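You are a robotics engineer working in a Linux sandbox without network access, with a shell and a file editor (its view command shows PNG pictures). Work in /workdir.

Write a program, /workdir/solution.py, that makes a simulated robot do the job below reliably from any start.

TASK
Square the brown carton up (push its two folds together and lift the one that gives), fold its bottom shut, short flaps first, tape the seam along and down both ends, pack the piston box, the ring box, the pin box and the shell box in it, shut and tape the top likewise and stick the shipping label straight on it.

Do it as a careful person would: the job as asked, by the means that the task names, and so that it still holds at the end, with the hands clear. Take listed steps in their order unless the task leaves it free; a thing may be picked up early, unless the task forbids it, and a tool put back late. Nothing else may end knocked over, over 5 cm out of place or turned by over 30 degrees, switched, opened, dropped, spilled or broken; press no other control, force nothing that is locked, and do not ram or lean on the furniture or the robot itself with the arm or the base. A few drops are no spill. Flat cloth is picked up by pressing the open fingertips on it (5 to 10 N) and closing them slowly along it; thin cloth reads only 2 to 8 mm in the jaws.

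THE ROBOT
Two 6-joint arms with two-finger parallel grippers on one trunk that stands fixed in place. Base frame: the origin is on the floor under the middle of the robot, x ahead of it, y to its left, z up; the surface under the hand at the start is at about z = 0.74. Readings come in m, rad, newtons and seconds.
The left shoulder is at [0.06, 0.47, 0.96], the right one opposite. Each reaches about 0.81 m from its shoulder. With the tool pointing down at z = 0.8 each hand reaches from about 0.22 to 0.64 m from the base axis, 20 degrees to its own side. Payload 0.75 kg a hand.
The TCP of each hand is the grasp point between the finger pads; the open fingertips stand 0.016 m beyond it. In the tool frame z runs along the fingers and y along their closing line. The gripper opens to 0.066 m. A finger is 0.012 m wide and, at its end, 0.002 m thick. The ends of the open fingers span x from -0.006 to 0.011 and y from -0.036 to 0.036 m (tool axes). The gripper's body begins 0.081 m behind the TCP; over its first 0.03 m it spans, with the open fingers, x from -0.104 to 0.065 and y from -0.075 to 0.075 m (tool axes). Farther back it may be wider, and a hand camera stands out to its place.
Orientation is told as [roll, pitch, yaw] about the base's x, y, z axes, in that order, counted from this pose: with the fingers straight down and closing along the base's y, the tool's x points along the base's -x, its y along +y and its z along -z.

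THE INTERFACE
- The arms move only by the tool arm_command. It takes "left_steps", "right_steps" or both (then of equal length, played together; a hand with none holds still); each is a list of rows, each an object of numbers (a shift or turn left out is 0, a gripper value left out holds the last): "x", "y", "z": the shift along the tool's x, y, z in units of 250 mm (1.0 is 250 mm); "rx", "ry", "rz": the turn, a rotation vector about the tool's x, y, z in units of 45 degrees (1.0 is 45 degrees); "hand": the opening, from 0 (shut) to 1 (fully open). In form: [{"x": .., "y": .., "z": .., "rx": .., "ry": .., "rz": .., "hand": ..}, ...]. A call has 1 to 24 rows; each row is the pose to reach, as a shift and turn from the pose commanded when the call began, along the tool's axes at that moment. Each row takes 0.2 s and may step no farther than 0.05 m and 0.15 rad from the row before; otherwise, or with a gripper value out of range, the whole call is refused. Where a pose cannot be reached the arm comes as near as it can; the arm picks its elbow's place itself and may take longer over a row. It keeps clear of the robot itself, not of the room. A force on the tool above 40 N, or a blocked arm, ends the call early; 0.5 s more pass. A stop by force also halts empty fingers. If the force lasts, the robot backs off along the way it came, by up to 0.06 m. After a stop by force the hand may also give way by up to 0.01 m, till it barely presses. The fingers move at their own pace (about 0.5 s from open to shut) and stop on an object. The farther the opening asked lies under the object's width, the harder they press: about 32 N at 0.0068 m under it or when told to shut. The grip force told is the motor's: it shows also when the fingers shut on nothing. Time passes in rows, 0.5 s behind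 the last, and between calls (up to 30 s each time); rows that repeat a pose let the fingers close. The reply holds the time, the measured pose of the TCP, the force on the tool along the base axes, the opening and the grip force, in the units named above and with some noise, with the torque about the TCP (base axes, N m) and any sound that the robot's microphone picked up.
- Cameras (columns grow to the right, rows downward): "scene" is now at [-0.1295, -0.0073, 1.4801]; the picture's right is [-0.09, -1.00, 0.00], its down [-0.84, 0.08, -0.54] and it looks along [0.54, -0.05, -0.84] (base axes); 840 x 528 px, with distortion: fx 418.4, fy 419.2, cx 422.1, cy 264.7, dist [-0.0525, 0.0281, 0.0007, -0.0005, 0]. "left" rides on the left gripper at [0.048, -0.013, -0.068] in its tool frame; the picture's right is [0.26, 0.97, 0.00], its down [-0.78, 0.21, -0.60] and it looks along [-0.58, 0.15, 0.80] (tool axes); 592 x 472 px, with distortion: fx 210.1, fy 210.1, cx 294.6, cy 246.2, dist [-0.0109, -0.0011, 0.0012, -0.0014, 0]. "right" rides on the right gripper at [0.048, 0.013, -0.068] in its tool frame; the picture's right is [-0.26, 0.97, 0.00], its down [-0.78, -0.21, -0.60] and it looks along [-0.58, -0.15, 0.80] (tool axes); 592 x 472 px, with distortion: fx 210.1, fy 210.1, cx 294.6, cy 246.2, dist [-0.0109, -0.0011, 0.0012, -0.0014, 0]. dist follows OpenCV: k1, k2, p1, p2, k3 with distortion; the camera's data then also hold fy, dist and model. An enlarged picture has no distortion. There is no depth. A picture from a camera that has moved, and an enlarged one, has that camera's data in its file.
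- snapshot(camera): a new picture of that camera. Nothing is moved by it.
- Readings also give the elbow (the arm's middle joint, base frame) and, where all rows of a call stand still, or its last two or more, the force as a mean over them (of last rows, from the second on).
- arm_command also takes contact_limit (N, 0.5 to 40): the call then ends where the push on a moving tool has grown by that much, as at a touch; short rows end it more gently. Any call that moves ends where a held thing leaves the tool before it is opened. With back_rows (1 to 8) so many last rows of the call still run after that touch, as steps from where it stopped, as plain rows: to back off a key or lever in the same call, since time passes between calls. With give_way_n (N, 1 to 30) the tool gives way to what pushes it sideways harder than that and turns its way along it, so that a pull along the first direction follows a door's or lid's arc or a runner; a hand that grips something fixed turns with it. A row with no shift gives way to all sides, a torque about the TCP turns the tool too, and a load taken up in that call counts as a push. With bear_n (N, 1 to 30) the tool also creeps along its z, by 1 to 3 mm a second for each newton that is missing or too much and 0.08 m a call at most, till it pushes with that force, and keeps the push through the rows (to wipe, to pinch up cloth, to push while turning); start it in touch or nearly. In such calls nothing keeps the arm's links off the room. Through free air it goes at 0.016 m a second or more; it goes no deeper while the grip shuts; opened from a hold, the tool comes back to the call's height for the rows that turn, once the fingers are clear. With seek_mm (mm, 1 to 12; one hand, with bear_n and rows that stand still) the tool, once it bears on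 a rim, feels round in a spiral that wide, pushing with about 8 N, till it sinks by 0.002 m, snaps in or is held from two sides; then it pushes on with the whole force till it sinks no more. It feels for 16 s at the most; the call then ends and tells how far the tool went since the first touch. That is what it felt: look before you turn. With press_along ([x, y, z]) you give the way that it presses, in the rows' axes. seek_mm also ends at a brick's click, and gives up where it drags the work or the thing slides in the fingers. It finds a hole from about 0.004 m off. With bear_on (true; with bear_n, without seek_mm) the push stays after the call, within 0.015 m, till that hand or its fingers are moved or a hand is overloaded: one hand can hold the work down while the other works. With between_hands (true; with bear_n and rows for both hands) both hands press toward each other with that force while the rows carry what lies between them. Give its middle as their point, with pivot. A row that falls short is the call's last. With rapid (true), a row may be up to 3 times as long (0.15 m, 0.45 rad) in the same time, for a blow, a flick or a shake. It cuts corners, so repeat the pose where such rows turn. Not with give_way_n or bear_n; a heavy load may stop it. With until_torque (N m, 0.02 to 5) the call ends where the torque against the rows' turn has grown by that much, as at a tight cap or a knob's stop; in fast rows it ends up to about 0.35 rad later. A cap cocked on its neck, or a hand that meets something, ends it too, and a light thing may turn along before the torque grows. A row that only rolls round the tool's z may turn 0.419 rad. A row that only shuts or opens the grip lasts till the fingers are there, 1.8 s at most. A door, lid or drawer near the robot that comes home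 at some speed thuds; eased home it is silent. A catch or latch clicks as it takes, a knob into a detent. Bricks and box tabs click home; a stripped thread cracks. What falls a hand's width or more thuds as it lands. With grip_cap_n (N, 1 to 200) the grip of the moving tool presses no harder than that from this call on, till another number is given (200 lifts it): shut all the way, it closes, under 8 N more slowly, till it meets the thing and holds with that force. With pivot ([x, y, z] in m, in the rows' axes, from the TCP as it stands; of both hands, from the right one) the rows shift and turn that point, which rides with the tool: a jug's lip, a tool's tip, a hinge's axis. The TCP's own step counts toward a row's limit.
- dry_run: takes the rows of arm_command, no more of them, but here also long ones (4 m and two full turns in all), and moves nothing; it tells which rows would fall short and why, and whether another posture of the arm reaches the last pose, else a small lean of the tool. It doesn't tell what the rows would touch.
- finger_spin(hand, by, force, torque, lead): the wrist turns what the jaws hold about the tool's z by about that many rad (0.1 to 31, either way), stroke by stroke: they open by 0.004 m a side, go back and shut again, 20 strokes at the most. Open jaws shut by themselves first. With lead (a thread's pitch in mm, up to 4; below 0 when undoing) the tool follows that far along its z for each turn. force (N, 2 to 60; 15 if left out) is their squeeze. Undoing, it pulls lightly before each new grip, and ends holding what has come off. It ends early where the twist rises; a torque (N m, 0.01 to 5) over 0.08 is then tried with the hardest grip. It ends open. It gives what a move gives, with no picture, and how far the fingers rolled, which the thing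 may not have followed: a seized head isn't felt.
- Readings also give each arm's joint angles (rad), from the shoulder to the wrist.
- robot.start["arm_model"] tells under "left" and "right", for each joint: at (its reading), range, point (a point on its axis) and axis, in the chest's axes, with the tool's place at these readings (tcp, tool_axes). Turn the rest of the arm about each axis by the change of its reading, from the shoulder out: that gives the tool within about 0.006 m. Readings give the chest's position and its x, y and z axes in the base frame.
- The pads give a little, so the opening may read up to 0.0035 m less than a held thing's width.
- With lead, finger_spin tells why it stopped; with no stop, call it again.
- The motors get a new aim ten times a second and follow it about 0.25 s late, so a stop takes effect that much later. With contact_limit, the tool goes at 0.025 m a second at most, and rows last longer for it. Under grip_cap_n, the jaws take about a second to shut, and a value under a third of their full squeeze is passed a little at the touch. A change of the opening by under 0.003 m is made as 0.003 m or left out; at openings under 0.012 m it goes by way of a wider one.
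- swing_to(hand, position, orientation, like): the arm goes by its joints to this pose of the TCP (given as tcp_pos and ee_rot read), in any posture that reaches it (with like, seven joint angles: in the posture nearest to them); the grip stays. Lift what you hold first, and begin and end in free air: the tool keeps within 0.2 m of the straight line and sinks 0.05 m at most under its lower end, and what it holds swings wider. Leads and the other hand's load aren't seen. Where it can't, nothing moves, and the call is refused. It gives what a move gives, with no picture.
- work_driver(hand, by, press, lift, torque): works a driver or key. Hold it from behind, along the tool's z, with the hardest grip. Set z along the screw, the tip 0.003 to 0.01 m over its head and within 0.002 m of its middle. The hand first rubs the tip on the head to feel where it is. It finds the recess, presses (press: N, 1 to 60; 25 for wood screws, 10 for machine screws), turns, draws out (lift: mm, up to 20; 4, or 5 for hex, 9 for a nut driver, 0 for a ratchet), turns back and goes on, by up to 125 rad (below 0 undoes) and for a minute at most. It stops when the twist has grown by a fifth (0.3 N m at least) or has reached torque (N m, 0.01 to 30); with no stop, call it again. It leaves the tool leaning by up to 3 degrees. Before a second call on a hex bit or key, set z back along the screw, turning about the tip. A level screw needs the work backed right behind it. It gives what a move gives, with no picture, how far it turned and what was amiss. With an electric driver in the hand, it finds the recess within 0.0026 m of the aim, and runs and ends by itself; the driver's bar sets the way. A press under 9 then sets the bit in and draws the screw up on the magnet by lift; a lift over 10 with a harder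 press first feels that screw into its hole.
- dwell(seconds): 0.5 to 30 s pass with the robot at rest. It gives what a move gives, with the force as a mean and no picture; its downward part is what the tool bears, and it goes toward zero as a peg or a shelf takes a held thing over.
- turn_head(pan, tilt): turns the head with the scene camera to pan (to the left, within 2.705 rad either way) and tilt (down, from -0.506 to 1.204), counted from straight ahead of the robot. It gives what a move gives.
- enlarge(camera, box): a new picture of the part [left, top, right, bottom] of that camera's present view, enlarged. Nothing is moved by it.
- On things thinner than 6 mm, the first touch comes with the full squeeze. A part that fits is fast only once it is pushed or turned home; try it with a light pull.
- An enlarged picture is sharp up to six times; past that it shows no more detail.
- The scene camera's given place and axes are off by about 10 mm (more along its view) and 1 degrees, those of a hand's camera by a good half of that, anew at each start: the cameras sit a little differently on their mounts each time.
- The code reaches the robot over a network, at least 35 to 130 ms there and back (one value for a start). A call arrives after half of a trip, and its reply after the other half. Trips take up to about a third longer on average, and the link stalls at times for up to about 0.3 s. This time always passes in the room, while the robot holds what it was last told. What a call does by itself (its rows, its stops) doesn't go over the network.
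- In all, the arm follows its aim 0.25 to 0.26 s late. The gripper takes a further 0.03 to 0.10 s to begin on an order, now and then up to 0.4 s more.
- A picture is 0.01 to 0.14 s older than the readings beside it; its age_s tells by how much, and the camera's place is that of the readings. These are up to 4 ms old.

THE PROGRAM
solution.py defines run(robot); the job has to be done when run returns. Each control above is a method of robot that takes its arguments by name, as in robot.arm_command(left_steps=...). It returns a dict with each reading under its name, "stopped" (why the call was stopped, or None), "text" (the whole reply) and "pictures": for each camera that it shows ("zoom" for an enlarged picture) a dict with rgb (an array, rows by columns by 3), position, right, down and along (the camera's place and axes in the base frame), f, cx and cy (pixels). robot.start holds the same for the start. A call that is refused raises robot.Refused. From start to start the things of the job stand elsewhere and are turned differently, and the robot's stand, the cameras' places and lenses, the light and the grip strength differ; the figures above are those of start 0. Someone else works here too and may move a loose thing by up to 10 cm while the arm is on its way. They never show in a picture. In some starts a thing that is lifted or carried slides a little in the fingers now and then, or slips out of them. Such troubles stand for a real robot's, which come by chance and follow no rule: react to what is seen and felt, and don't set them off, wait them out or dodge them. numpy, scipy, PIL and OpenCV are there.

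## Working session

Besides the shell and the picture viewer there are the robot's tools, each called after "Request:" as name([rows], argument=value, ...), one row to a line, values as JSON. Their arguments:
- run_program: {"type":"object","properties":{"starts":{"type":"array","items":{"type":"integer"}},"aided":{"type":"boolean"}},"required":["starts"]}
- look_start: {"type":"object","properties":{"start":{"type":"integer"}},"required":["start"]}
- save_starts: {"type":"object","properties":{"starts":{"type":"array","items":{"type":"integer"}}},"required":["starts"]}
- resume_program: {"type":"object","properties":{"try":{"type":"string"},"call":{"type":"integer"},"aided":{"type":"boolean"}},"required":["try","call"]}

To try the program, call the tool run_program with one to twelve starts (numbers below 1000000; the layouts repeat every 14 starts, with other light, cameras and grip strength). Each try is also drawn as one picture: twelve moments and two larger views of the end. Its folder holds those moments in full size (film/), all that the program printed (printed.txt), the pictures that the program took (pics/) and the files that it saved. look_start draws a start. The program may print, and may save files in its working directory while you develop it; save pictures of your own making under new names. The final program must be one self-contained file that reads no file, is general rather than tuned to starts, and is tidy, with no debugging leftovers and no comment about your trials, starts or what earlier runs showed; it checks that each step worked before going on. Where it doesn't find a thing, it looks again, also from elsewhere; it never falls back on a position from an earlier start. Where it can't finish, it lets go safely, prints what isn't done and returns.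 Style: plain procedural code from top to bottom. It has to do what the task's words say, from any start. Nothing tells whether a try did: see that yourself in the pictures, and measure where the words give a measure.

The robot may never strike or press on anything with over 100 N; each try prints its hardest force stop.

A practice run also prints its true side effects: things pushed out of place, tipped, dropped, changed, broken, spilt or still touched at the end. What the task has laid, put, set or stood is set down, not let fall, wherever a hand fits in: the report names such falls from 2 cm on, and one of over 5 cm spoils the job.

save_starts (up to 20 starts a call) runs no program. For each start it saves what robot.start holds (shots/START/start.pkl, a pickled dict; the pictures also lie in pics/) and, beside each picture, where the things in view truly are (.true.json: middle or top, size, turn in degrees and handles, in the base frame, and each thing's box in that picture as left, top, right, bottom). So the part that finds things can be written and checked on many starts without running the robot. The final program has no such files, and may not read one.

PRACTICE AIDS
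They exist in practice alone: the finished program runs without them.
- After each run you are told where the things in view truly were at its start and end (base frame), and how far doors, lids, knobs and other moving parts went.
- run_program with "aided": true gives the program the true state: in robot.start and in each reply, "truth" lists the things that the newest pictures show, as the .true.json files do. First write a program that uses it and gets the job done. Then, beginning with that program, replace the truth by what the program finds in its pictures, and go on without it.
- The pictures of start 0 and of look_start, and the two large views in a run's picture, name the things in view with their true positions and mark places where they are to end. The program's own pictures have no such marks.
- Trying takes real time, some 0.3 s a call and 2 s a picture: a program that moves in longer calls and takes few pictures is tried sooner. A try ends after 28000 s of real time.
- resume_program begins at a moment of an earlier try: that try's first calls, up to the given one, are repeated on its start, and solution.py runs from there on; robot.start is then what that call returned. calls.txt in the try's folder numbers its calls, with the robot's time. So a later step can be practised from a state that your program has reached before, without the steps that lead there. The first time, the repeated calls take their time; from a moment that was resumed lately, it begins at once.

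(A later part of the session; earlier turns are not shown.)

```bash
cd /workdir && cat src/a_motion.py
```

```text
"""Erect, tape, pack, shut and label a carton with two soft arms."""
import itertools

import cv2
import numpy as np
from scipy.spatial.transform import Rotation

HANDS = ('left', 'right')
SIDE = {'left': -1.0, 'right': 1.0}
TABLE = 0.74
DOWN = np.diag([-1.0, 1.0, -1.0])
TIP = 0.016
OPEN = 0.066
UPPER_ARM, ARM_OFFSET, FOREARM, HAND_LENGTH = 0.3059, 0.1970, 0.3, 0.1998
JOINT_RANGE = np.array([[-3.05, 3.05], [-1.81, 1.22], [0.4, 2.85], [-3.05, 3.05], [-1.83, 2.19], [-3.05, 3.05]])
PARKED = np.array([0.35, -0.35, 1.6])
# Degrees that each joint yields per newton metre, and degrees that friction holds it back.
OWN_SAG = np.array([0.0, 0.179, 0.07, 0.39, 0.162, 0.0])
LOAD_SAG = np.array([0.35, 0.25, 0.25, 0.7, 0.35, 3.0])
LINK_FLEX = np.array([0.0, 0.02, 0.0, 0.15, 0.15, 0.0])
JOINT_FRICTION = np.array([0.174, 0.31, 0.12, 0.2, 0.25, 0.18])
GEAR_FRICTION = np.array([0.0, 0.096, 0.068, 0.005, 0.036, 0.0])
SHOULDER_STRENGTH = 12.4
NO_LOAD = (0.0, np.zeros(3))

S = {}


class Trouble(Exception):
    """A step that did not work."""


# A picture that shows something unforeseen can also make the arithmetic on it fail.
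MISHAPS = (Trouble, ArithmeticError, LookupError, TypeError, ValueError, cv2.error)


# ---------------------------------------------------------------- geometry

def vec(*a):
    return np.array(a, float)


def unit(v):
    return np.asarray(v, float) / np.linalg.norm(v)


def cos(degrees):
    return np.cos(np.radians(degrees))


def sin(degrees):
    return np.sin(np.radians(degrees))


def wrap(degrees, period=360):
    return (degrees + period / 2) % period - period / 2


def rot(axis, degrees):
    axis = np.eye(3)['xyz'.index(axis)] if isinstance(axis, str) else unit(axis)
    return cv2.Rodrigues(axis * np.radians(degrees))[0]


def pose(p=(0, 0, 0), R=None):
    T = np.eye(4)
    T[:3, 3] = p
    if R is not None:
        T[:3, :3] = R
    return T


def nudge(v):
    return pose(v[:3], cv2.Rodrigues(np.array(v[3:6], float))[0])


def spot(x, y, yaw, height=0.0):
    return pose((x, y, TABLE + height), rot('z', yaw))


def heading(v):
    return np.degrees(np.arctan2(v[1], v[0]))


def inv(T):
    return pose(-T[:3, :3].T @ T[:3, 3], T[:3, :3].T)


def apply(T, P):
    return np.asarray(P, float) @ T[:3, :3].T + T[:3, 3]


def shifted(T, d):
    return pose(T[:3, 3] + d, T[:3, :3])


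def raised(T, height):
    return shifted(T, (0, 0, height))


def turn_between(A, B):
    return Rotation.from_matrix(A[:3, :3].T @ B[:3, :3]).as_rotvec()


def blend(A, B, t):
    return pose(A[:3, 3] + t * (B[:3, 3] - A[:3, 3]), A[:3, :3] @ cv2.Rodrigues(t * turn_between(A, B))[0])


def axes(z, y=None, x=None):
    z = unit(z)
    y = unit(np.cross(z, np.cross(y, z) if x is None else x))
    return np.c_[np.cross(y, z), y, z]


def at_tip(p, R):
    return pose(np.asarray(p, float) - R[:, 2] * TIP, R)


# ---------------------------------------------------------------- the arms' model

def shoulder(hand):
    return vec(0.06, -0.47 * SIDE[hand], 0.96)


def forward(hand, q):
    s, d = SIDE[hand], np.degrees(q)
    turned = rot('z', s * d[0])
    elbow = shoulder(hand) + turned @ rot('y', d[1] + np.degrees(ARM_OFFSET))[:, 2] * UPPER_ARM
    forearm = turned @ rot('y', d[1] + d[2])
    R = forearm @ rot('z', s * d[3]) @ rot('y', d[4]) @ rot('z', s * d[5])
    return pose(elbow + forearm[:, 2] * FOREARM + R[:, 2] * HAND_LENGTH, R)


def solve(hand, T, wrist):
    """Joint angles for a tool pose, with the wrist bent one way (1) or the other (-1); None if out of reach."""
    s = SIDE[hand]
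    w = T[:3, 3] - T[:3, 2] * HAND_LENGTH - shoulder(hand)
    c = (w @ w - UPPER_ARM ** 2 - FOREARM ** 2) / (2 * UPPER_ARM * FOREARM)
    if abs(c) > 1:
        return None
    bend, turn = np.arccos(c), np.arctan2(w[1], w[0])
    upper = np.arctan2(np.hypot(w[0], w[1]), w[2]) - np.arctan2(FOREARM * np.sin(bend), UPPER_ARM + FOREARM * c)
    M = (rot('z', np.degrees(turn)) @ rot('y', np.degrees(upper + bend))).T @ T[:3, :3]
    return vec(s * turn, upper - ARM_OFFSET, bend + ARM_OFFSET, s * np.arctan2(wrist * M[1, 2], wrist * M[0, 2]),
               wrist * np.arccos(np.clip(M[2, 2], -1, 1)), s * np.arctan2(wrist * M[2, 1], -wrist * M[2, 0]))


def weight_torques(hand, q, load=NO_LOAD):
    """The torques on the joints from the arm's own weight and from its load."""
    def energy(q):
        T = forward(hand, q)
        own = 2.0 * UPPER_ARM * np.cos(q[1] + ARM_OFFSET) + 1.66 * FOREARM * np.cos(q[1] + q[2]) + 0.108 * T[2, 2]
        return 9.81 * vec(own, load[0] * apply(T, load[1])[2])

    return ((np.array([energy(q + d) for d in 1e-4 * np.eye(6)]) - energy(q)) / 1e-4).T


def read_joints(hand):
    return np.delete(S['now'][hand + '_joint angles'], 2)


def joints(hand):
    """The true posture: the motors' readings with their offsets and the links' flex."""
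    q = read_joints(hand)
    return q + S['offset'][hand] - np.radians(LINK_FLEX * weight_torques(hand, q, S['load'][hand]).sum(0))


def measured(hand):
    return forward(hand, joints(hand))


def lead(hand, q):
    """The pose to command so that the soft arm comes to the posture q, which becomes its aim."""
    S['way'][hand] = np.clip(S['way'][hand] + (q - S['q'][hand]) / 0.002, -1, 1)
    S['q'][hand], S['aim'][hand] = q, forward(hand, q)
    own, load = weight_torques(hand, q, S['load'][hand])
    friction = 0.9 * S['way'][hand] * (JOINT_FRICTION + GEAR_FRICTION * np.abs(own + load))
    lag = OWN_SAG * own + LOAD_SAG * load + LINK_FLEX * (own + load) + friction
    return forward(hand, q - S['offset'][hand] + np.radians(lag))


def pressing(hand, T, force, point):
    """The aim at which the soft arm, held at T by what it touches, pushes with this force at this point."""
    q = solve(hand, T, np.sign(S['q'][hand][4]))
    if q is None:
        raise Trouble('the %s arm cannot reach' % hand)
    local = apply(inv(T), point)
    torque = np.array([(apply(forward(hand, q + d), local) - point) @ force for d in 1e-4 * np.eye(6)]) / 1e-4
    return forward(hand, q + np.radians(LOAD_SAG * torque))


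def best_posture(hand, path):
    """The posture at the path's first pose from which all of it can be followed, and its room to the joint limits."""
    poses = path[:1]
    for A, B in zip(path, path[1:]):
        n = int(np.ceil(row_count(A, B, 0.2, 1.0)))
        poses += [blend(A, B, (k + 1) / n) for k in range(n)]
    best = (None, -9.0)
    for wrist in (np.sign(S['q'][hand][4]), -np.sign(S['q'][hand][4])):
        qs = [solve(hand, T, wrist) for T in poses]
        if any(q is None for q in qs):
            break
        qs = np.unwrap(qs, axis=0)
        low, high = JOINT_RANGE.T + S['offset'][hand]
        room = min((qs - low).min(), (high - qs).min(), 0.9 - np.abs(np.diff(qs, axis=0)).max(initial=0))
        if room > best[1] and best[1] < 0.15:
            best = (qs[0], room)
    return best


def gripper_points(width):
    """Points on the outside of the fingers, the rail, the two cameras and the wrist, in tool axes."""
    half = width / 2
    sections = [((-0.002, 0.009), half + 0.002, TIP), ((-0.011, 0.015), half + 0.012, -0.01),
                ((-0.018, 0.021), half + 0.02, -0.032), ((-0.027, 0.027), min(0.075, half + 0.03), -0.055),
                ((-0.025, 0.025), 0.075, -0.081), ((-0.025, 0.025), 0.04, -0.081), ((-0.025, 0.025), 0.075, -0.104),
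                ((0.04, 0.064), 0.03, -0.068), ((0.04, 0.064), 0.03, -0.1), ((-0.104, -0.065), 0.025, -0.1),
                ((-0.112, -0.06), 0.025, -0.145), ((-0.035, 0.035), 0.035, -0.17), ((-0.035, 0.035), 0.04, -0.23)]
    return np.array([(x, s * y, z) for xs, y, z in sections for x in xs for s in (-1, 0, 1) if s or z < -0.06])


def distance_to(points, solid):
    """How far the nearest of these points is from a solid, which is a pose and three half sizes."""
    d = np.abs(apply(inv(solid[0]), points)) - solid[1]
    return (np.linalg.norm(np.maximum(d, 0), axis=1) + np.minimum(d.max(1), 0)).min()


def corners(solid):
    return apply(solid[0], list(itertools.product(*[(-half, 0, half) for half in solid[1]])))


def obstacles(*without):
    return [solid for name, solids in S['things'].items() if name not in without for solid in solids]


def clearance(path, width, solids=()):
    """The least gap between the gripper on this path and the solids, the robot itself and the table."""
    local = gripper_points(width)
    points = np.vstack([apply(T, local) for T in path])
    robot = [(pose((-0.325, 0, 0.536)), vec(0.5, 1.0, 0.3))] + [(pose(shoulder(hand)), vec(0.09, 0.1, 0.13)) for hand in HANDS]
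    body = points[np.tile(local[:, 2] < -0.02, len(path))]
    return min([body[:, 2].min() - TABLE] + [distance_to(points, solid) for solid in (*robot, *solids)])


def margin(hand, path, width=OPEN, solids=()):
    """How comfortable a path is: 1 with ample room for the joints and the gripper, below 0 if it cannot be done."""
    gap = clearance(path, width, solids) / 0.015
    return gap if gap < 0 else min(1.0, gap, best_posture(hand, path)[1] / 0.15)


def choose(options, score):
    """The first of the options that is comfortable, else the best that can be done at all."""
    best, best_score = None, 0.0
    for option in options:
        value = score(option)
        if value > best_score + 0.05:
            best, best_score = option, value
        if best_score > 0.95:
            break
    if best is None:
        raise Trouble('no free way for the arms')
    return best


# ---------------------------------------------------------------- moving

def call(name, **args):
    try:
        reply = getattr(S['robot'], name)(**args)
    except S['robot'].Refused as refusal:
        halted()
        raise Trouble('%s was refused: %s' % (name, refusal)) from refusal
    if 'clock' in reply:
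        S['now'] = reply
    S['heard'] += ' '.join(line for line in reply['text'].split('\n') if 'heard' in line)
    return reply


def halted():
    """At the start and after a stop, the command of each arm is about the pose that it reads."""
    S['adrift'] = set(HANDS)
    for hand in HANDS:
        turn = Rotation.from_euler('xyz', S['now'][hand + '_ee_rot']).as_matrix()
        S['sent'][hand] = pose(S['now'][hand + '_tcp_pos'], turn @ DOWN)
        S['q'][hand], S['aim'][hand] = joints(hand), measured(hand)


def row_count(A, B, speed, turn):
    return max(np.linalg.norm(B[:3, 3] - A[:3, 3]) / speed, np.linalg.norm(turn_between(A, B)) / turn) / 0.2


def play(paths, grips=None, **options):
    """Lead the arms through rows of postures, 24 to a call. Returns why they stopped, or None."""
    rows = {hand: [] for hand in paths}
    last = {hand: S['sent'][hand] for hand in paths}
    for postures in zip(*paths.values()):
        to = {hand: lead(hand, q) for hand, q in zip(paths, postures)}
        n = max(1, int(np.ceil(max(row_count(last[hand], to[hand], 0.24, 0.72) for hand in paths))))
        for hand in paths:
            rows[hand] += [blend(last[hand], to[hand], (k + 1) / n) for k in range(n)]
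        last = to
    for first in range(0, len(rows[hand]), 24):
        args = {hand + '_steps': [] for hand in paths}
        for hand in paths:
            for T in rows[hand][first:first + 24]:
                d = inv(S['sent'][hand]) @ T
                values = np.r_[d[:3, 3] / 0.25, turn_between(np.eye(4), d) / (np.pi / 4)]
                row = dict(zip(('x', 'y', 'z', 'rx', 'ry', 'rz'), values.tolist()))
                if grips and hand in grips:
                    row['hand'] = float(np.clip(grips[hand] / OPEN, 0, 1))
                args[hand + '_steps'].append(row)
            S['sent'][hand] = T
        reply = call('arm_command', **args, **options)
        stopped = reply['stopped'] or ('a pose was out of reach' if 'out of reach' in reply['text'] else None)
        if stopped:
            halted()
            return stopped
    return None


def move(goals, speed=0.15, grips=None, turn=0.5, **options):
    """Straight moves through the given poses, all hands in step. Returns why they stopped, or None."""
    goals = {hand: goal if isinstance(goal, list) else [goal] for hand, goal in goals.items()}
    last = {hand: S['aim'][hand] for hand in goals}
    paths = {hand: [S['q'][hand]] for hand in goals}
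    for i in range(max(len(goal) for goal in goals.values())):
        to = {hand: goal[min(i, len(goal) - 1)] for hand, goal in goals.items()}
        n = max(1, int(np.ceil(max(row_count(last[hand], to[hand], speed, turn) for hand in goals))))
        for hand, path in paths.items():
            for k in range(n):
                q = solve(hand, blend(last[hand], to[hand], (k + 1) / n), np.sign(path[-1][4]))
                if q is None:
                    raise Trouble('the %s arm cannot reach' % hand)
                path.append(np.unwrap([path[-1], q], axis=0)[1])
        last = to
    return play({hand: path[1:] for hand, path in paths.items()}, grips, **options)


def swing(goals, speed=0.22, grips=None):
    """Move through the given postures along straight lines in joint space, all hands in step."""
    paths = {}
    for hand, postures in goals.items():
        path = [S['q'][hand]]
        for q in np.atleast_2d(postures):
            line = [forward(hand, between) for between in np.linspace(path[-1], q, 7)]
            n = sum(row_count(A, B, speed, 0.65) for A, B in zip(line, line[1:]))
            n = max(1, int(np.ceil(max(n, np.abs(q - path[-1]).max() / 0.16))))
            path += list(np.linspace(path[-1], q, n + 1)[1:])
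        paths[hand] = path[1:]
    n = max(len(path) for path in paths.values())
    stopped = play({hand: path + path[-1:] * (n - len(path)) for hand, path in paths.items()}, grips)
    for hand in goals:
        if not stopped and (hand in S['adrift'] or np.abs(joints(hand) - S['q'][hand]).max() > 0.15):
            anchor(hand)
    return stopped


def anchor(hand):
    """Tell the arm its aim and posture in absolute terms, since rows only count from the last command."""
    T = lead(hand, S['q'][hand])
    call('swing_to', hand=hand, position=T[:3, 3].tolist(), like=np.insert(S['q'][hand], 2, 0.0).tolist(),
         orientation=Rotation.from_matrix(T[:3, :3] @ DOWN).as_euler('xyz').tolist())
    S['sent'][hand] = T
    S['adrift'].discard(hand)


def parking(q):
    return np.r_[PARKED, q[3:]]


def parked(hand):
    return np.abs(S['q'][hand][:3] - PARKED).max() < 0.05


def park(*hands):
    """Take the hands up and aside, out of the head camera's way."""
    away = [hand for hand in hands or HANDS if not parked(hand)]
    if away:
        swing({hand: parking(S['q'][hand]) for hand in away})


def route(hand, q):
    """Postures that lead to q: directly if the gripper keeps its height, else by way of the parking place."""
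    now = S['q'][hand]
    points = gripper_points(OPEN)
    for postures in ([q], [parking(q), q], [parking(now), q]):
        line = np.vstack([np.linspace(a, b, 9) for a, b in zip([now] + postures, postures)])
        lows = [apply(forward(hand, between), points)[:, 2].min() for between in line]
        if min(lows) > min(lows[0], lows[-1], TABLE + 0.28) - 0.01:
            return postures
    return [parking(now), parking(q), q]


def goto(paths, grips=None):
    """Bring each hand to the first pose of its path, in a posture from which it can follow the rest."""
    goals = {}
    for hand, path in paths.items():
        q, room = best_posture(hand, path)
        if room < 0:
            raise Trouble('the %s arm cannot reach' % hand)
        goals[hand] = route(hand, q)
    if swing(goals, grips=grips):
        raise Trouble('a hand met something on its way')


def squeeze(widths, **options):
    """Work the grippers while the arms stand still."""
    rows = {hand + '_steps': [{'hand': float(np.clip(width / OPEN, 0, 1))}] * 4 for hand, width in widths.items()}
    if call('arm_command', **rows, **options)['stopped']:
        halted()
```

```bash
cd /workdir && sed -n 1,330p src/b_vision.py
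```

```text
# ---------------------------------------------------------------- seeing

def first_tint(view, t):
    """The mat's colour, as the least red of the common ones where the picture shows the middle of the bench."""
    uv = coords(t[::4, ::4, 2] > 4.2) * 4
    uv = uv[(np.abs(on_level(view, uv, 0)[:, :2] - (0.5, 0)) < (0.22, 0.4)).all(1)]
    if len(uv) < 500:
        raise Trouble('the bench is not in sight')
    seen = t[uv[:, 1], uv[:, 0]]
    return np.median(seen[np.abs(seen[:, 0] - np.percentile(seen[:, 0], 10)) < 0.08], axis=0)


def tints(view, rgb):
    """Red and blue against green, and brightness, as logarithms counted from the colour of the green mat."""
    c = np.log(cv2.GaussianBlur(rgb.astype(np.float32), (0, 0), 0.6) + 8)
    t = np.dstack([c[..., 0] - c[..., 1], c[..., 2] - c[..., 1], c[..., 1]])
    camera = view['camera']
    if camera not in S['mat tint']:
        S['mat tint'][camera] = [first_tint(view, t)] * 2
    mat = (np.abs(t[..., :2] - S['mat tint'][camera][0][:2]) < (0.08, 0.1)).all(2) & (t[..., 2] > 4.2)
    if mat.mean() > 0.03:
        S['mat tint'][camera][1] = np.median(t[mat], axis=0)
    return (t - S['mat tint'][camera][1]).transpose(2, 0, 1)


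def digest(picture, camera):
    """A picture's lens, its camera's true pose and its masks of colours."""
    left, _, right = np.linalg.svd(np.c_[picture['right'], picture['down'], picture['along']])
    given = pose(picture['position'], left @ right)
    arm = measured(camera) @ inv(forward(camera, read_joints(camera))) if camera in HANDS else np.eye(4)
    view = dict(
        camera=camera, pose=arm @ given @ S['mount'][camera], dist=np.array(picture.get('dist', np.zeros(5)), float),
        K=np.array([[picture['f'], 0, picture['cx']], [0, picture.get('fy', picture['f']), picture['cy']], [0, 0, 1.0]]))
    red, blue, light = tints(view, picture['rgb'])
    burnt = (picture['rgb'][..., 1] > 243) & (blue > -0.05)
    pale = burnt | (np.abs(red - 0.17) < 0.12) & (np.abs(blue - 0.09) < 0.14) & (light > -0.2)
    return dict(
        view, light=light, foreign=np.maximum(np.hypot(red, blue) / 0.44, np.maximum(-light / 1.1, light / 0.9)),
        mat=(np.abs(red) < 0.08) & (np.abs(blue) < 0.08) & (light > -0.55) & (light < 0.45),
        brown=(red > 0.27) & (red < 0.5) & (blue < np.where(light < -0.8, -0.03, -0.1)) & (blue > -0.42) & (light > -1.9),
        orange=(red > 0.44) & (red < 0.85) & (blue < -0.42) & (light > -1.0),
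        yellow=(red > 0.1) & (red < 0.44) & (blue < -0.48) & (light > -0.4),
        warm=red - blue > np.where(light > 0.15, 0.24, 0.45), vivid=red - blue > 0.58,
        pink=(red > 0.55) & (blue > -0.4), red=(red > 0.8) & (blue > -0.4),
        blue=(blue > 0.35) & (red < 0.05), green=(red < -0.16) & (blue < 0.05),
        pale=pale, white=burnt | pale & (light > 0.3), dark=light < -0.55)


def look(camera='scene'):
    return digest(call('snapshot', camera=camera)['pictures'][camera], camera)


def look_closely(view, point, radius):
    """An enlarged picture, from the view's camera, of what lies within the radius of a point."""
    centre = pixels(view, [point])[0]
    half = vec(1.3, 1) * max(radius * view['K'][0, 0] / np.linalg.norm(point - view['pose'][:3, 3]), 40)
    box = np.clip([centre - half, centre + half], 0, np.subtract(view['mat'].shape[::-1], 1)).astype(int)
    if (box[1] - box[0]).min() < 20:
        return view
    return digest(call('enlarge', camera=view['camera'], box=box.ravel().tolist())['pictures']['zoom'], view['camera'])


def search(name, finder, *args):
    """Look for a thing with the head, then with the head turned, then from above with each idle hand."""
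    found = finder(look(), *args)
    for pan in (0.35, -0.35):
        if found is None:
            call('turn_head', pan=pan, tilt=0.9)
            found = finder(look(), *args)
            call('turn_head', pan=0.0, tilt=0.8)
    for hand in HANDS:
        if found is None and parked(hand):
            goto({hand: [pose((0.5, -0.2 * SIDE[hand], 1.08), rot('y', -25) @ DOWN @ rot('z', 180))]})
            found = finder(look(hand), *args)
            park(hand)
    if found is None:
        raise Trouble('the %s is not in sight' % name)
    return found


def pixels(view, points):
    local = apply(inv(view['pose']), points)
    local[:, 2] = np.maximum(local[:, 2], 0.3 * np.linalg.norm(local[:, :2], axis=1) + 1e-6)
    return cv2.projectPoints(local, np.zeros(3), np.zeros(3), view['K'], view['dist'])[0][:, 0]


def rays(view, uv):
    """Unit directions, in the camera's axes, through these pixels."""
    if not len(uv):
        return np.zeros((0, 3))
    flat = cv2.undistortPoints(np.array(uv, float).reshape(-1, 1, 2), view['K'], view['dist'])[:, 0]
    return np.c_[flat, np.ones(len(flat))] / np.sqrt(1 + (flat ** 2).sum(1))[:, None]


def on_level(view, uv, height):
    """Where these pixels lie if they show something at this height over the table."""
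    way, eye = rays(view, uv) @ view['pose'][:3, :3].T, view['pose'][:3, 3]
    return eye + way * ((TABLE + height - eye[2]) / np.minimum(way[:, 2], -0.01))[:, None]


def grown(mask, n):
    return cv2.dilate(mask.astype(np.uint8), np.ones((2 * n + 1, 2 * n + 1), np.uint8)) > 0


def shrunk(mask, n):
    return ~grown(~mask, n)


def coords(mask):
    return np.argwhere(mask)[:, ::-1]


def blobs(mask, least=20):
    """The connected parts of a mask, largest first."""
    _, labels, stats, _ = cv2.connectedComponentsWithStats(mask.astype(np.uint8))
    areas = stats[1:, cv2.CC_STAT_AREA]
    return [labels == i + 1 for i in np.argsort(-areas)[:12] if areas[i] >= least]


def outline(view, mask, count=250):
    """Rays to the border between the mat and the thing that the mask shows."""
    n = 3 if view['K'][0, 0] < 500 else 5
    wanted = grown(shrunk(view['mat'], 1), n + 1) & grown(mask, n)
    level, points = view['foreign'] - 0.5, []
    for a, b, way in ((level[:, :-1], level[:, 1:], (1, 0)), (level[:-1], level[1:], (0, 1))):
        i, j = np.nonzero((a * b < 0) & wanted[:a.shape[0], :a.shape[1]])
        points.append(np.c_[j, i] + np.outer(a[i, j] / (a[i, j] - b[i, j]), way))
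    points = np.vstack(points)
    return rays(view, points[::len(points) // count + 1])


def skyline(view, mask, count=60):
    """Rays to the border between the thing that the mask shows and something white behind it."""
    points = coords(grown(mask, 1) & ~mask & grown(shrunk(view['white'] & ~grown(mask, 2), 1), 4))
    return rays(view, points[::max(6, len(points) // count + 1)])


def rim(view, mask, near, count=250):
    """Rays to a mask's border within an area, except where the black fingers or the picture's edge cut it off."""
    hidden = grown(shrunk(view['dark'] & ~mask, 2), 5)
    hidden[:3], hidden[-3:], hidden[:, :3], hidden[:, -3:] = True, True, True, True
    points = coords(mask & ~shrunk(mask, 1) & near & ~hidden)
    return rays(view, points[::len(points) // count + 1])


def plugged(mask):
    """The mask without its holes."""
    borders = cv2.findContours(mask.astype(np.uint8), cv2.RETR_EXTERNAL, cv2.CHAIN_APPROX_SIMPLE)[0]
    return cv2.drawContours(np.zeros(mask.shape, np.uint8), borders, -1, 1, -1) > 0


def filled(mask):
    hull = cv2.convexHull(coords(mask).astype(np.int32))
    return cv2.fillConvexPoly(np.zeros(mask.shape, np.uint8), hull, 1) > 0


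def area_of(view, mask, place):
    return mask.sum() * (np.linalg.norm(place - view['pose'][:3, 3]) / view['K'][0, 0]) ** 2


def block(T, low, high):
    return apply(T, list(itertools.product(*zip(low, high))))


def disc(T, centre, radius, width):
    return apply(T, [(centre[0] + radius * cos(a), centre[1] + radius * sin(a), z)
                     for a in range(0, 360, 15) for z in (-width / 2, width / 2)])


def drawn(view, parts):
    """The mask that these convex parts would fill in a picture."""
    mask = np.zeros(view['mat'].shape, np.uint8)
    for part in parts:
        cv2.fillConvexPoly(mask, cv2.convexHull(np.clip(pixels(view, part), -5000, 5000).round().astype(np.int32)), 1)
    return mask > 0


def agreement(view, mask, parts):
    """How well the parts cover the mask and nothing of the mat or of white things beside it, from 0 to 1."""
    model = drawn(view, parts)
    hit = (model & mask).sum()
    return hit / max(1, hit + (mask & ~model).sum() + (model & (view['mat'] | view['white'] & ~mask)).sum())


def nearest_edges(directions, parts):
    """For each ray, the two corners of the nearest edge in the outline of convex parts given in the camera's axes."""
    facing = axes(np.vstack(parts).mean(0), x=(1, 0, 0))
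    least, pairs, first = np.full(len(directions), np.inf), np.zeros((len(directions), 2), int), 0
    for part in parts:
        flat = part @ facing
        a = cv2.convexHull((flat[:, :2] / flat[:, 2:]).astype(np.float32), returnPoints=False)[:, 0]
        b = np.roll(a, -1)
        normals = np.cross(part[b], part[a])
        outside = directions @ (normals / (np.linalg.norm(normals, axis=1)[:, None] + 1e-12)).T
        better = outside.max(1) < least
        least[better] = outside.max(1)[better]
        pairs[better] = first + np.c_[a, b][outside.argmax(1)[better]]
        first += len(part)
    return pairs


def fit(outlines, model, start, spread, reach=0.03):
    """Fit a model's numbers to outlines. model(numbers) gives convex parts and a camera pose for each outline.

    Returns the numbers and the share of the outlines' points that lie on the model's outline."""
    start, spread = np.array(start, float), np.array(spread, float)

    def misses(x, pairs):
        parts, cameras = model(start + x * spread)
        corners, found = np.vstack(parts), []
        for directions, T, pair in zip(outlines, cameras, pairs):
            local = apply(inv(T), corners)
            normals = np.cross(local[pair[:, 1]], local[pair[:, 0]])
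            found.append((normals * directions).sum(1) / (np.linalg.norm(normals, axis=1) + 1e-12)
                         * np.linalg.norm(local.mean(0)))
        return np.concatenate(found)

    x = np.zeros(len(start))
    for scale in np.geomspace(reach, 0.001, 4 + int(2.5 * np.log(reach / 0.001))):
        parts, cameras = model(start + x * spread)
        pairs = [nearest_edges(directions, [apply(inv(T), part) for part in parts])
                 for directions, T in zip(outlines, cameras)]
        miss = misses(x, pairs)
        weight = 1 / (1 + (miss / scale / 2) ** 2) / max(0.003, scale)
        slope = np.array([(misses(x + d, pairs) - miss) * weight / 1e-3 for d in 1e-3 * np.eye(len(x))]).T
        x -= np.linalg.solve(slope.T @ slope + np.eye(len(x)), slope.T @ (miss * weight) + x)
    return start + x * spread, np.mean(np.abs(misses(x, pairs)) < 0.0025)


def best_fit(view, mask, model, starts, spread, reach=0.02):
    """Fit parts to one picture from several starts. Returns the best numbers and their quality from 0 to 1."""
    directions = outline(view, mask)
    if S['label hold'] is None:
        directions = np.vstack([directions, skyline(view, mask)])
    if len(directions) < 25:
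        return None, 0.0
    best = (None, 0.0)
    for start in starts:
        numbers, share = fit([directions], lambda x: (model(x), [view['pose']]), start, spread, reach)
        quality = share * agreement(view, mask, model(numbers))
        if quality > best[1]:
            best = (numbers, quality)
        if quality > 0.8:
            break
    return best


def centred(view, mask, model, start, height):
    """The start numbers, shifted in x and y so that the model's silhouette has the mask's middle."""
    start = np.array(start, float)
    middle = on_level(view, [coords(mask).mean(0)], height)[0]
    start[:2] += (middle - np.vstack(model(start)).mean(0))[:2]
    own = coords(drawn(view, model(start)))
    if len(own):
        start[:2] += (middle - on_level(view, [own.mean(0)], height)[0])[:2]
    return start


def on_mat(point):
    """How far inside the border of the bench's mat a point lies."""
    return cv2.pointPolygonTest(S['mat'], (float(point[0]), float(point[1])), True)


# ---------------------------------------------------------------- the things

LENGTH, WIDTH, CARD, FLAP = 0.21, 0.15, 0.0037, 0.0762
LONG_WALL, SHORT_WALL = 0.101, 0.094
ON_FLAPS, ON_BOTTOM = LONG_WALL + FLAP, LONG_WALL + CARD
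BOXES = {'piston box': ('blue', (0.054, 0.054, 0.052)), 'ring box': ('red', (0.056, 0.056, 0.020)),
         'pin box': ('green', (0.056, 0.028, 0.024)), 'shell box': ('yellow', (0.050, 0.040, 0.028))}
BOX_LABEL = (0.72, 0.88)
ROLLER = vec(0.235, -0.0335, 0)
ROLL, ROLL_RADIUS, GUN_HEIGHT = vec(0.125, 0.0245, 0), 0.055, 0.029
LYING_SPREAD = (0.03, 0.03, 0.0005, 0.002, 0.002, 0.2)
HEAD_SPREAD = np.repeat((0.012, 0.017), 3)
LABEL_SIZE, BITE, FEEDER_HEIGHT = (0.114, 0.076), 0.015, 0.075
FROM_JAWS, FROM_FEEDER = (0.75, 0.27, 0.1), (0.0, 0.6, 0.4)


def carton_parts(T, shear=90, upper=(0, 0, 0, 0), lower=(0, 0, 0, 0)):
    """Walls and flaps of the carton. T is the middle of the tube, z along it; the flaps' angles count inward."""
    side = WIDTH * vec(cos(shear), sin(shear), 0)
    hinges = [vec(x * LENGTH / 2, 0, 0) + y * side / 2 for x, y in ((-1, -1), (1, -1), (1, 1), (-1, 1))]
    parts = []
    for k in range(4):
        length, half = ((LENGTH, LONG_WALL / 2), (WIDTH, SHORT_WALL / 2))[k % 2]
        wall = T @ pose(hinges[k], axes((0, 0, 1), x=hinges[(k + 1) % 4] - hinges[k]))
        parts.append(block(wall, (-0.001, -CARD, -half), (length + 0.001, 0, half)))
        for way, angle in ((1, upper[k]), (-1, lower[k])):
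            hinge = wall @ pose((0, 0, way * half), rot('x', -way * angle))
            parts.append(block(hinge, (0.0027, -CARD, 0), (length - 0.0027, 0, way * FLAP)))
    return parts


def lying(x, y, yaw, shear):
    """The middle of the tube when it lies on the long wall whose middle is at x, y."""
    return spot(x, y, yaw, CARD) @ pose(R=rot('x', 90)) @ pose(WIDTH / 2 * vec(cos(shear), sin(shear), 0))


def flat_parts(x):
    return carton_parts(lying(*x[:3], 2), 2)


def carton_mask(view):
    """The largest patch of card over the mat, with the tape on it, or None."""
    brown, either = shrunk(view['brown'], 1), shrunk(view['brown'] | view['orange'], 1)
    for patch in blobs(grown(either, 4), 1500):
        cards = blobs(patch & brown, patch.sum() // 40)
        if cards:
            mask = plugged(filled(np.any(cards, axis=0)) & either) & ~view['mat']
            middle = on_level(view, [coords(mask).mean(0)], 0.05)[0]
            if on_mat(middle) > 0 and area_of(view, mask, middle) > 0.012:
                return mask
    return None


def carton_view(view):
    """An enlarged picture of the carton and its mask in that, or None."""
    mask = carton_mask(view)
    if mask is not None:
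        view = look_closely(view, on_level(view, [coords(mask).mean(0)], 0.05)[0], 0.24)
        mask = carton_mask(view)
    return view, mask


def find_flat(view, doubt=0.01):
    """Where the flat carton lies: x, y and yaw of its lowest wall. The slits show which way round it is.
```

```bash
cd /workdir && sed -n 331,629p src/b_vision.py
```

```text
    The doubt is 1 as long as the camera has not been calibrated."""
    view, mask = carton_view(view)
    if mask is None:
        return None

    def as_seen(x, parts):
        return [apply(view['pose'] @ inv(view['pose'] @ nudge(x[3:])), part) for part in parts]

    corners = cv2.boxPoints(cv2.minAreaRect(on_level(view, coords(mask)[::7], 0.01)[:, :2].astype(np.float32)))
    yaw = heading(max(corners[1] - corners[0], corners[2] - corners[1], key=np.linalg.norm))
    best = (0.0, None)
    for turn in (yaw, yaw + 180):
        start = np.r_[centred(view, mask, flat_parts, (0, 0, wrap(turn)), 0.01), np.zeros(6)]
        x, quality = best_fit(view, mask, lambda x: as_seen(x, flat_parts(x)), [start], np.r_[0.05, 0.05, 10, doubt * HEAD_SPREAD])
        if quality > 0.6:
            slits = [block(spot(*x[:3]), (0.042, s * 0.06, 0.012), (0.048, s * 0.12, 0.012)) for s in (-1, 1)]
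            slits = drawn(view, as_seen(x, slits))
            score = quality + (slits & view['dark']).sum() / max(1, slits.sum())
            if score > best[0]:
                best = (score, x[:3])
    return best[1]


def find_lying(view):
    """Where the opened tube lies: x, y and yaw of its lowest wall, and the angle of its corners."""
    view, mask = carton_view(view)
    if mask is None:
        return None

    def model(x):
        return carton_parts(lying(*x), x[3])

    starts = [centred(view, mask, model, (0, 0, yaw, shear), 0.05) for yaw in (-90, -60, -120) for shear in (85, 45)]
    x, quality = best_fit(view, mask, model, starts, (0.05, 0.05, 15, 25), 0.04)
    return x if quality > 0.75 else None


def find_standing(view, H, C, guesses):
    """The standing carton's frame, the angles of its upper flaps and that of its corners, from guesses at them."""
    view, mask = carton_view(view)
    if mask is None:
        return None

    def model(x):
        return carton_parts(spot(*x[:3], H - LONG_WALL / 2), x[3], x[4:], [0 if H == ON_FLAPS else 90] * 4)

    starts = [np.r_[C[:2, 3], heading(C[:3, 0]), 90, flaps] for flaps in guesses]
    starts = starts[:1] + [centred(view, mask, model, start + turn * np.eye(8)[2], H / 2)
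                           for turn in (0, 30, -30, 60, -60, 90) for start in starts]
    x, quality = best_fit(view, mask, model, starts, (0.05, 0.05, 15, 10, 12, 8, 12, 8), 0.03)
    return (spot(*x[:3]), x[4:], x[3]) if quality > 0.55 else None


def box_patches(view, name):
    """Patches of this box's colour with the white labels on them, and their places. A fallen box may show no label."""
    colour, size = BOXES[name]
    pixel = (view['pose'][2, 3] - TABLE) / view['K'][0, 0]
    join = int(0.004 / pixel) + 1
    labels = cv2.connectedComponents(view['white'].astype(np.uint8))[1]
    found = []
    for patch in blobs(grown(view[colour], join)):
        white = np.isin(labels, labels[patch & view['white']])
        place = on_level(view, [coords(patch).mean(0)], size[2] / 2)[0]
        merged = area_of(view, white, place) > 0.005
        vacant = all(distance_to([place], solid) > 0.01 for solid in obstacles(*BOXES))
        if white.any() or name in S['dropped'] and vacant:
            mask = filled(patch & view[colour] | white & ~merged) & ~view['mat']
            place = on_level(view, [coords(mask).mean(0)], size[2] / 2)[0] if mask.any() else place
            if on_mat(place) > -0.03 and 0.0005 < area_of(view, mask, place) < 0.012:
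                found.append((merged or not white.any(), mask, place))
    return [item[1:] for item in sorted(found, key=lambda item: item[0])]


def fit_box(view, name, around, radius, shown=0.0):
    """The box near this place as a solid, whichever face it lies on, if at least this share of it shows; else None."""
    size = np.array(BOXES[name][1])
    for mask, place in box_patches(view, name):
        if np.linalg.norm((place - around)[:2]) < radius:
            best = (0.35, None)
            for half in (size / 2, size[[0, 2, 1]] / 2, size[[1, 2, 0]] / 2):
                x, quality = best_fit(view, mask, lambda x: [block(spot(*x, half[2]), -half, half)],
                                      [(*place[:2], yaw) for yaw in range(0, 180, 30)], (0.03, 0.03, 60), 0.008)
                if quality > best[0] + (0.1 if best[1] else 0):
                    best = (quality, (spot(*x, half[2]), half))
                if best[0] > 0.7:
                    break
            if best[1] and mask[drawn(view, [corners(best[1])])].mean() > shown:
                return best[1]
    return None


def box_from_above(view, name, B, half):
    """The pose of a box that is about at B, from the label on its top; None if that isn't there."""
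    face = drawn(view, [block(B, half * (-1, -1, 1), half)])
    coloured = view[BOXES[name][0]] & grown(drawn(view, [block(B, -half, half)]), 25)
    if not (face & view['pale']).any() or not coloured.any():
        return None
    bright = view['pale'] & (view['light'] > np.percentile(view['light'][face & view['pale']], 80) - 0.45)
    for area in (grown(face, 25), filled(coloured)):
        for patch in sorted(blobs(grown(bright & area, 2)), key=lambda patch: (patch & face).sum())[-1:]:
            points = on_level(view, coords(patch & bright & area), 2 * half[2])
            centre, size, angle = cv2.minAreaRect(points[:, :2].astype(np.float32))
            turn = wrap(angle - heading(B[:3, 0]), 180)
            share = np.sort((size if abs(turn) < 45 else size[::-1]) / (2 * half[:2]))
            if np.abs(share - BOX_LABEL).max() < 0.09:
                return pose((*centre, B[2, 3]), rot('z', wrap(turn, 90)) @ B[:3, :3])
    return None


def find_box(view, name, shown):
    for _, place in box_patches(view, name):
        solid = fit_box(look_closely(view, place, 0.07), name, place, 0.04, shown)
        if solid:
            return solid
    return None


def gun_parts(G):
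    """The handle, the roll, the roller and the tape between the two."""
    strip = apply(G, [(x, y, z) for x, y in ((0.166, 0.061), (0.244, -0.0255), (0.243, -0.0265)) for z in (-0.024, 0.024)])
    return [block(G, (-0.06, -0.01, -0.015), (0.06, 0.01, 0.015)), disc(G, ROLL, ROLL_RADIUS, 0.048),
            disc(G, ROLLER, 0.012, 0.048), strip]


def gun_solids(G):
    return [(G, vec(0.06, 0.01, 0.015)), (G @ pose(ROLL), vec(0.055, 0.055, 0.026)),
            (G @ pose((0.21, -0.02, 0)), vec(0.04, 0.03, 0.026))]


def fit_gun(view, G, spread, reach=0.02):
    """The gun's pose from its outline in a picture, starting at G; None if they don't agree."""
    size = reach * view['K'][0, 0] / np.linalg.norm(apply(G, ROLL) - view['pose'][:3, 3])
    best = (0.55, None)
    for mask in (view['warm'], view['vivid']):
        directions = rim(view, shrunk(grown(shrunk(mask, 1), 3), 2), grown(drawn(view, gun_parts(G)), int(size)))
        if len(directions) >= 40 and best[0] < 0.7:
            x, share = fit([directions], lambda x: (gun_parts(G @ nudge(x)), [view['pose']]), np.zeros(6), spread, reach)
            if share > best[0]:
                best = (share, G @ nudge(x))
    return best[1]


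def handles(view):
    """Poses at which a lying gun would have a long red patch for its handle, each with the red seen at its hub."""
    for patch in blobs(shrunk(view['red'], 1), 40):
        centre, size, angle = cv2.minAreaRect(on_level(view, coords(patch), GUN_HEIGHT)[:, :2].astype(np.float32))
        if 0.085 < max(size) < 0.17 and min(size) < 0.055 and on_mat(centre) > -0.06:
            for turn in (0, 180):
                G = spot(*centre, angle + 90 * (size[0] < size[1]) + turn, GUN_HEIGHT)
                hub = drawn(view, [disc(raised(G, 0.024), ROLL, 0.04, 0.001)])
                yield G, (hub & view['pink']).sum() / max(1, hub.sum())


def find_gun(view):
    """The pose of the tape gun that lies on the bench: first from its handle, then from its outline."""
    for G, hub in sorted(handles(view), key=lambda option: -option[1]):
        if hub > 0.1:
            G = fit_gun(look_closely(view, apply(G, (0.09, 0, 0)), 0.19), G, LYING_SPREAD, 0.02)
            if G is not None:
                return G
    return None


def white_sheets(view):
    """White patches with their print filled in and without thin glints that touch them."""
    solid, n = plugged(view['white']), int(view['K'][0, 0] / 400) + 1
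    return blobs(grown(shrunk(solid, n), n + 1) & solid, 150)


def label_places(view):
    """Poses of white sheets of about the label's size at the feeder's height, with x toward the robot; the best first."""
    found = []
    for patch in white_sheets(view):
        centre, size, angle = cv2.minAreaRect(on_level(view, coords(patch), FEEDER_HEIGHT)[:, :2].astype(np.float32))
        misfit = np.abs(np.subtract(sorted(size)[::-1], LABEL_SIZE)).max()
        if on_mat(centre) > 0.02 and misfit < 0.03:
            found.append((misfit, *centre, wrap(angle + 90 * (size[0] < size[1]), 180) + 180))
    return [spot(*item[1:], FEEDER_HEIGHT) for item in sorted(found)]


def label_thirds(L, droop, bends):
    """The frames at which the thirds of a label begin that hangs in a curve from its -x end, and that of its free end."""
    frames = [L @ pose((BITE - LABEL_SIZE[0] / 2, 0, 0), rot('y', bends[0] * droop)) @ pose((-BITE, 0, 0))]
    for bend in (*bends[1:], 0):
        frames.append(frames[-1] @ pose((LABEL_SIZE[0] / 3, 0, 0), rot('y', bend * droop)))
    return frames


def fit_label(view, L, droop, bends=FROM_JAWS):
    """The pose of the label and how far it droops, from its outline and guesses at both; None if it isn't there."""
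    def parts(x):
        return [block(T, (0, -LABEL_SIZE[1] / 2, 0), (LABEL_SIZE[0] / 3, LABEL_SIZE[1] / 2, 0.0002))
                for T in label_thirds(L @ nudge(x), x[6], bends)[:3]]

    start = vec(0, 0, 0, 0, 0, 0, droop)
    near = grown(drawn(view, parts(start)), 5)
    sheets = [sheet for sheet in white_sheets(view) if (sheet & near).sum() > 0.3 * near.sum()]
    if not sheets:
        return None
    x, share = fit([rim(view, sheets[0], sheets[0])], lambda x: (parts(x), [view['pose']]), start,
                   (0.01, 0.01, 0.0005, 0.01, 0.001, 0.2, 6), 0.015)
    return (L @ nudge(x), x[6]) if share > 0.7 else None


def find_label(view):
    """The pose of a level label that has its free end where the one on the feeder has it."""
    for L in label_places(view):
        closer = look_closely(view, L[:3, 3], 0.1)
        seen = fit_label(dict(closer, dark=np.zeros_like(closer['dark'])), L, 0, FROM_FEEDER)
        if seen is not None:
            end = label_thirds(*seen, FROM_FEEDER)[-1]
            return pose(end[:3, 3], rot('z', heading(-end[:3, 0]))) @ pose((LABEL_SIZE[0] / 2, 0, 0))
    return None


def feeder_solids(L):
    return [(L @ pose((0.026, 0, -FEEDER_HEIGHT / 2)), vec(0.06, 0.06, FEEDER_HEIGHT / 2)), (L, vec(0.057, 0.038, 0.002))]


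# ---------------------------------------------------------------- calibration

def viewpoints(hand, target, count):
    """Postures, as unlike as can be, from which the hand's camera looks at the target, in a short order."""
    options = []
    for bearing, tilt, roll, distance, wrist in itertools.product(
            range(0, 360, 45), (10, 30, 50), range(0, 360, 45), (0.19, 0.25), (1, -1)):
        R = rot('z', heading(target - shoulder(hand)) + bearing) @ rot('y', -tilt) @ DOWN @ rot('z', roll)
        T = pose(target - R[:, 2] * distance, R)
        q = solve(hand, T, wrist)
        if q is not None and np.abs(JOINT_RANGE - q[:, None]).min() > 0.2 and abs(q[4]) > 0.3 and T[2, 3] > 0.89 \
                and np.all(q > JOINT_RANGE[:, 0]) and np.all(q < JOINT_RANGE[:, 1]) and clearance([T], OPEN) > 0.04:
            options.append(q)
    if len(options) < count:
        raise Trouble('the carton lies too far from the %s arm' % hand)
    weighted, picked = np.array(options) * (3, 2, 2, 1, 1.5, 0.5), [0]
    while len(picked) < count:
        picked.append(np.linalg.norm(weighted[:, None] - weighted[picked], axis=2).min(1).argmax())
    order = [S['q'][hand]]
    while picked:
        nearest = min(picked, key=lambda i: np.abs(options[i] - order[-1]).max())
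        picked.remove(nearest)
        order.append(options[nearest])
    return order[1:]


def find_mat():
    view = look()
    points = on_level(view, coords(blobs(shrunk(view['mat'], 1))[0]), 0)
    S['mat'] = cv2.convexHull(points[:, :2].astype(np.float32))


def calibrate():
    """Find the joints' offsets and the cameras' true mounts from many views of the flat carton."""
    find_mat()
    before = search('carton', find_flat, 1)
    target = apply(spot(*before), (WIDTH / 2, 0, 0))
    shots = []
    for hand in HANDS:
        for q in viewpoints(hand, target, 8):
            swing({hand: route(hand, q)}, grips={hand: OPEN})
            call('dwell', seconds=0.5)
            view = look(hand)
            for card in blobs(grown(shrunk(view['brown'], 2), 2), 1500)[:1]:
                shots.append((hand, joints(hand), inv(measured(hand)) @ view['pose'], outline(view, card)))
        park(hand)
    if np.abs((search('carton', find_flat, 1) - before) / (0.005, 0.005, 1)).max() > 1:
        raise Trouble('the carton was moved')
    view, mask = carton_view(look())

    def model(x):
        arms = dict(zip(HANDS, x[9:].reshape(2, 12)))
        return flat_parts(x), [view['pose'] @ nudge(x[3:9])] + [
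            forward(hand, q + arms[hand][:6]) @ mount @ nudge(arms[hand][6:]) for hand, q, mount, _ in shots]

    spread = [0.05, 0.05, 10, *HEAD_SPREAD] + 2 * ([0.025] * 5 + [0.05] + [0.005] * 3 + [0.01] * 3)
    outlines = [outline(view, mask)] + [shot[3] for shot in shots]
    x, share = max((fit(outlines, model, np.r_[before, np.zeros(30)], spread, reach) for reach in (0.015, 0.04)),
                   key=lambda result: result[1])
    if share < 0.88 or len(shots) < 14:
        raise Trouble('the views of the carton do not agree')
    S['mount']['scene'] = S['mount']['scene'] @ nudge(x[3:9])
    for hand, arm in zip(HANDS, x[9:].reshape(2, 12)):
        S['offset'][hand] = S['offset'][hand] + arm[:6]
        S['mount'][hand] = S['mount'][hand] @ nudge(arm[6:])
        S['q'][hand] = S['q'][hand] + arm[:6]
        S['aim'][hand] = forward(hand, S['q'][hand])
    find_mat()


def wake(robot):
    S.update(robot=robot, now=robot.start, heard='', sent={}, aim={}, q={}, load=dict.fromkeys(HANDS, NO_LOAD),
             way=dict.fromkeys(HANDS, np.zeros(6)), offset=dict.fromkeys(HANDS, np.zeros(6)),
             mount=dict.fromkeys(HANDS + ('scene',), np.eye(4)), things={}, held=None, dropped=set(), alarms=0)
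    S.update({'label hold': None, 'mat tint': {}})
    halted()
    call('turn_head', pan=0.0, tilt=0.8)
    for hand in HANDS:
        anchor(hand)
    park()
```

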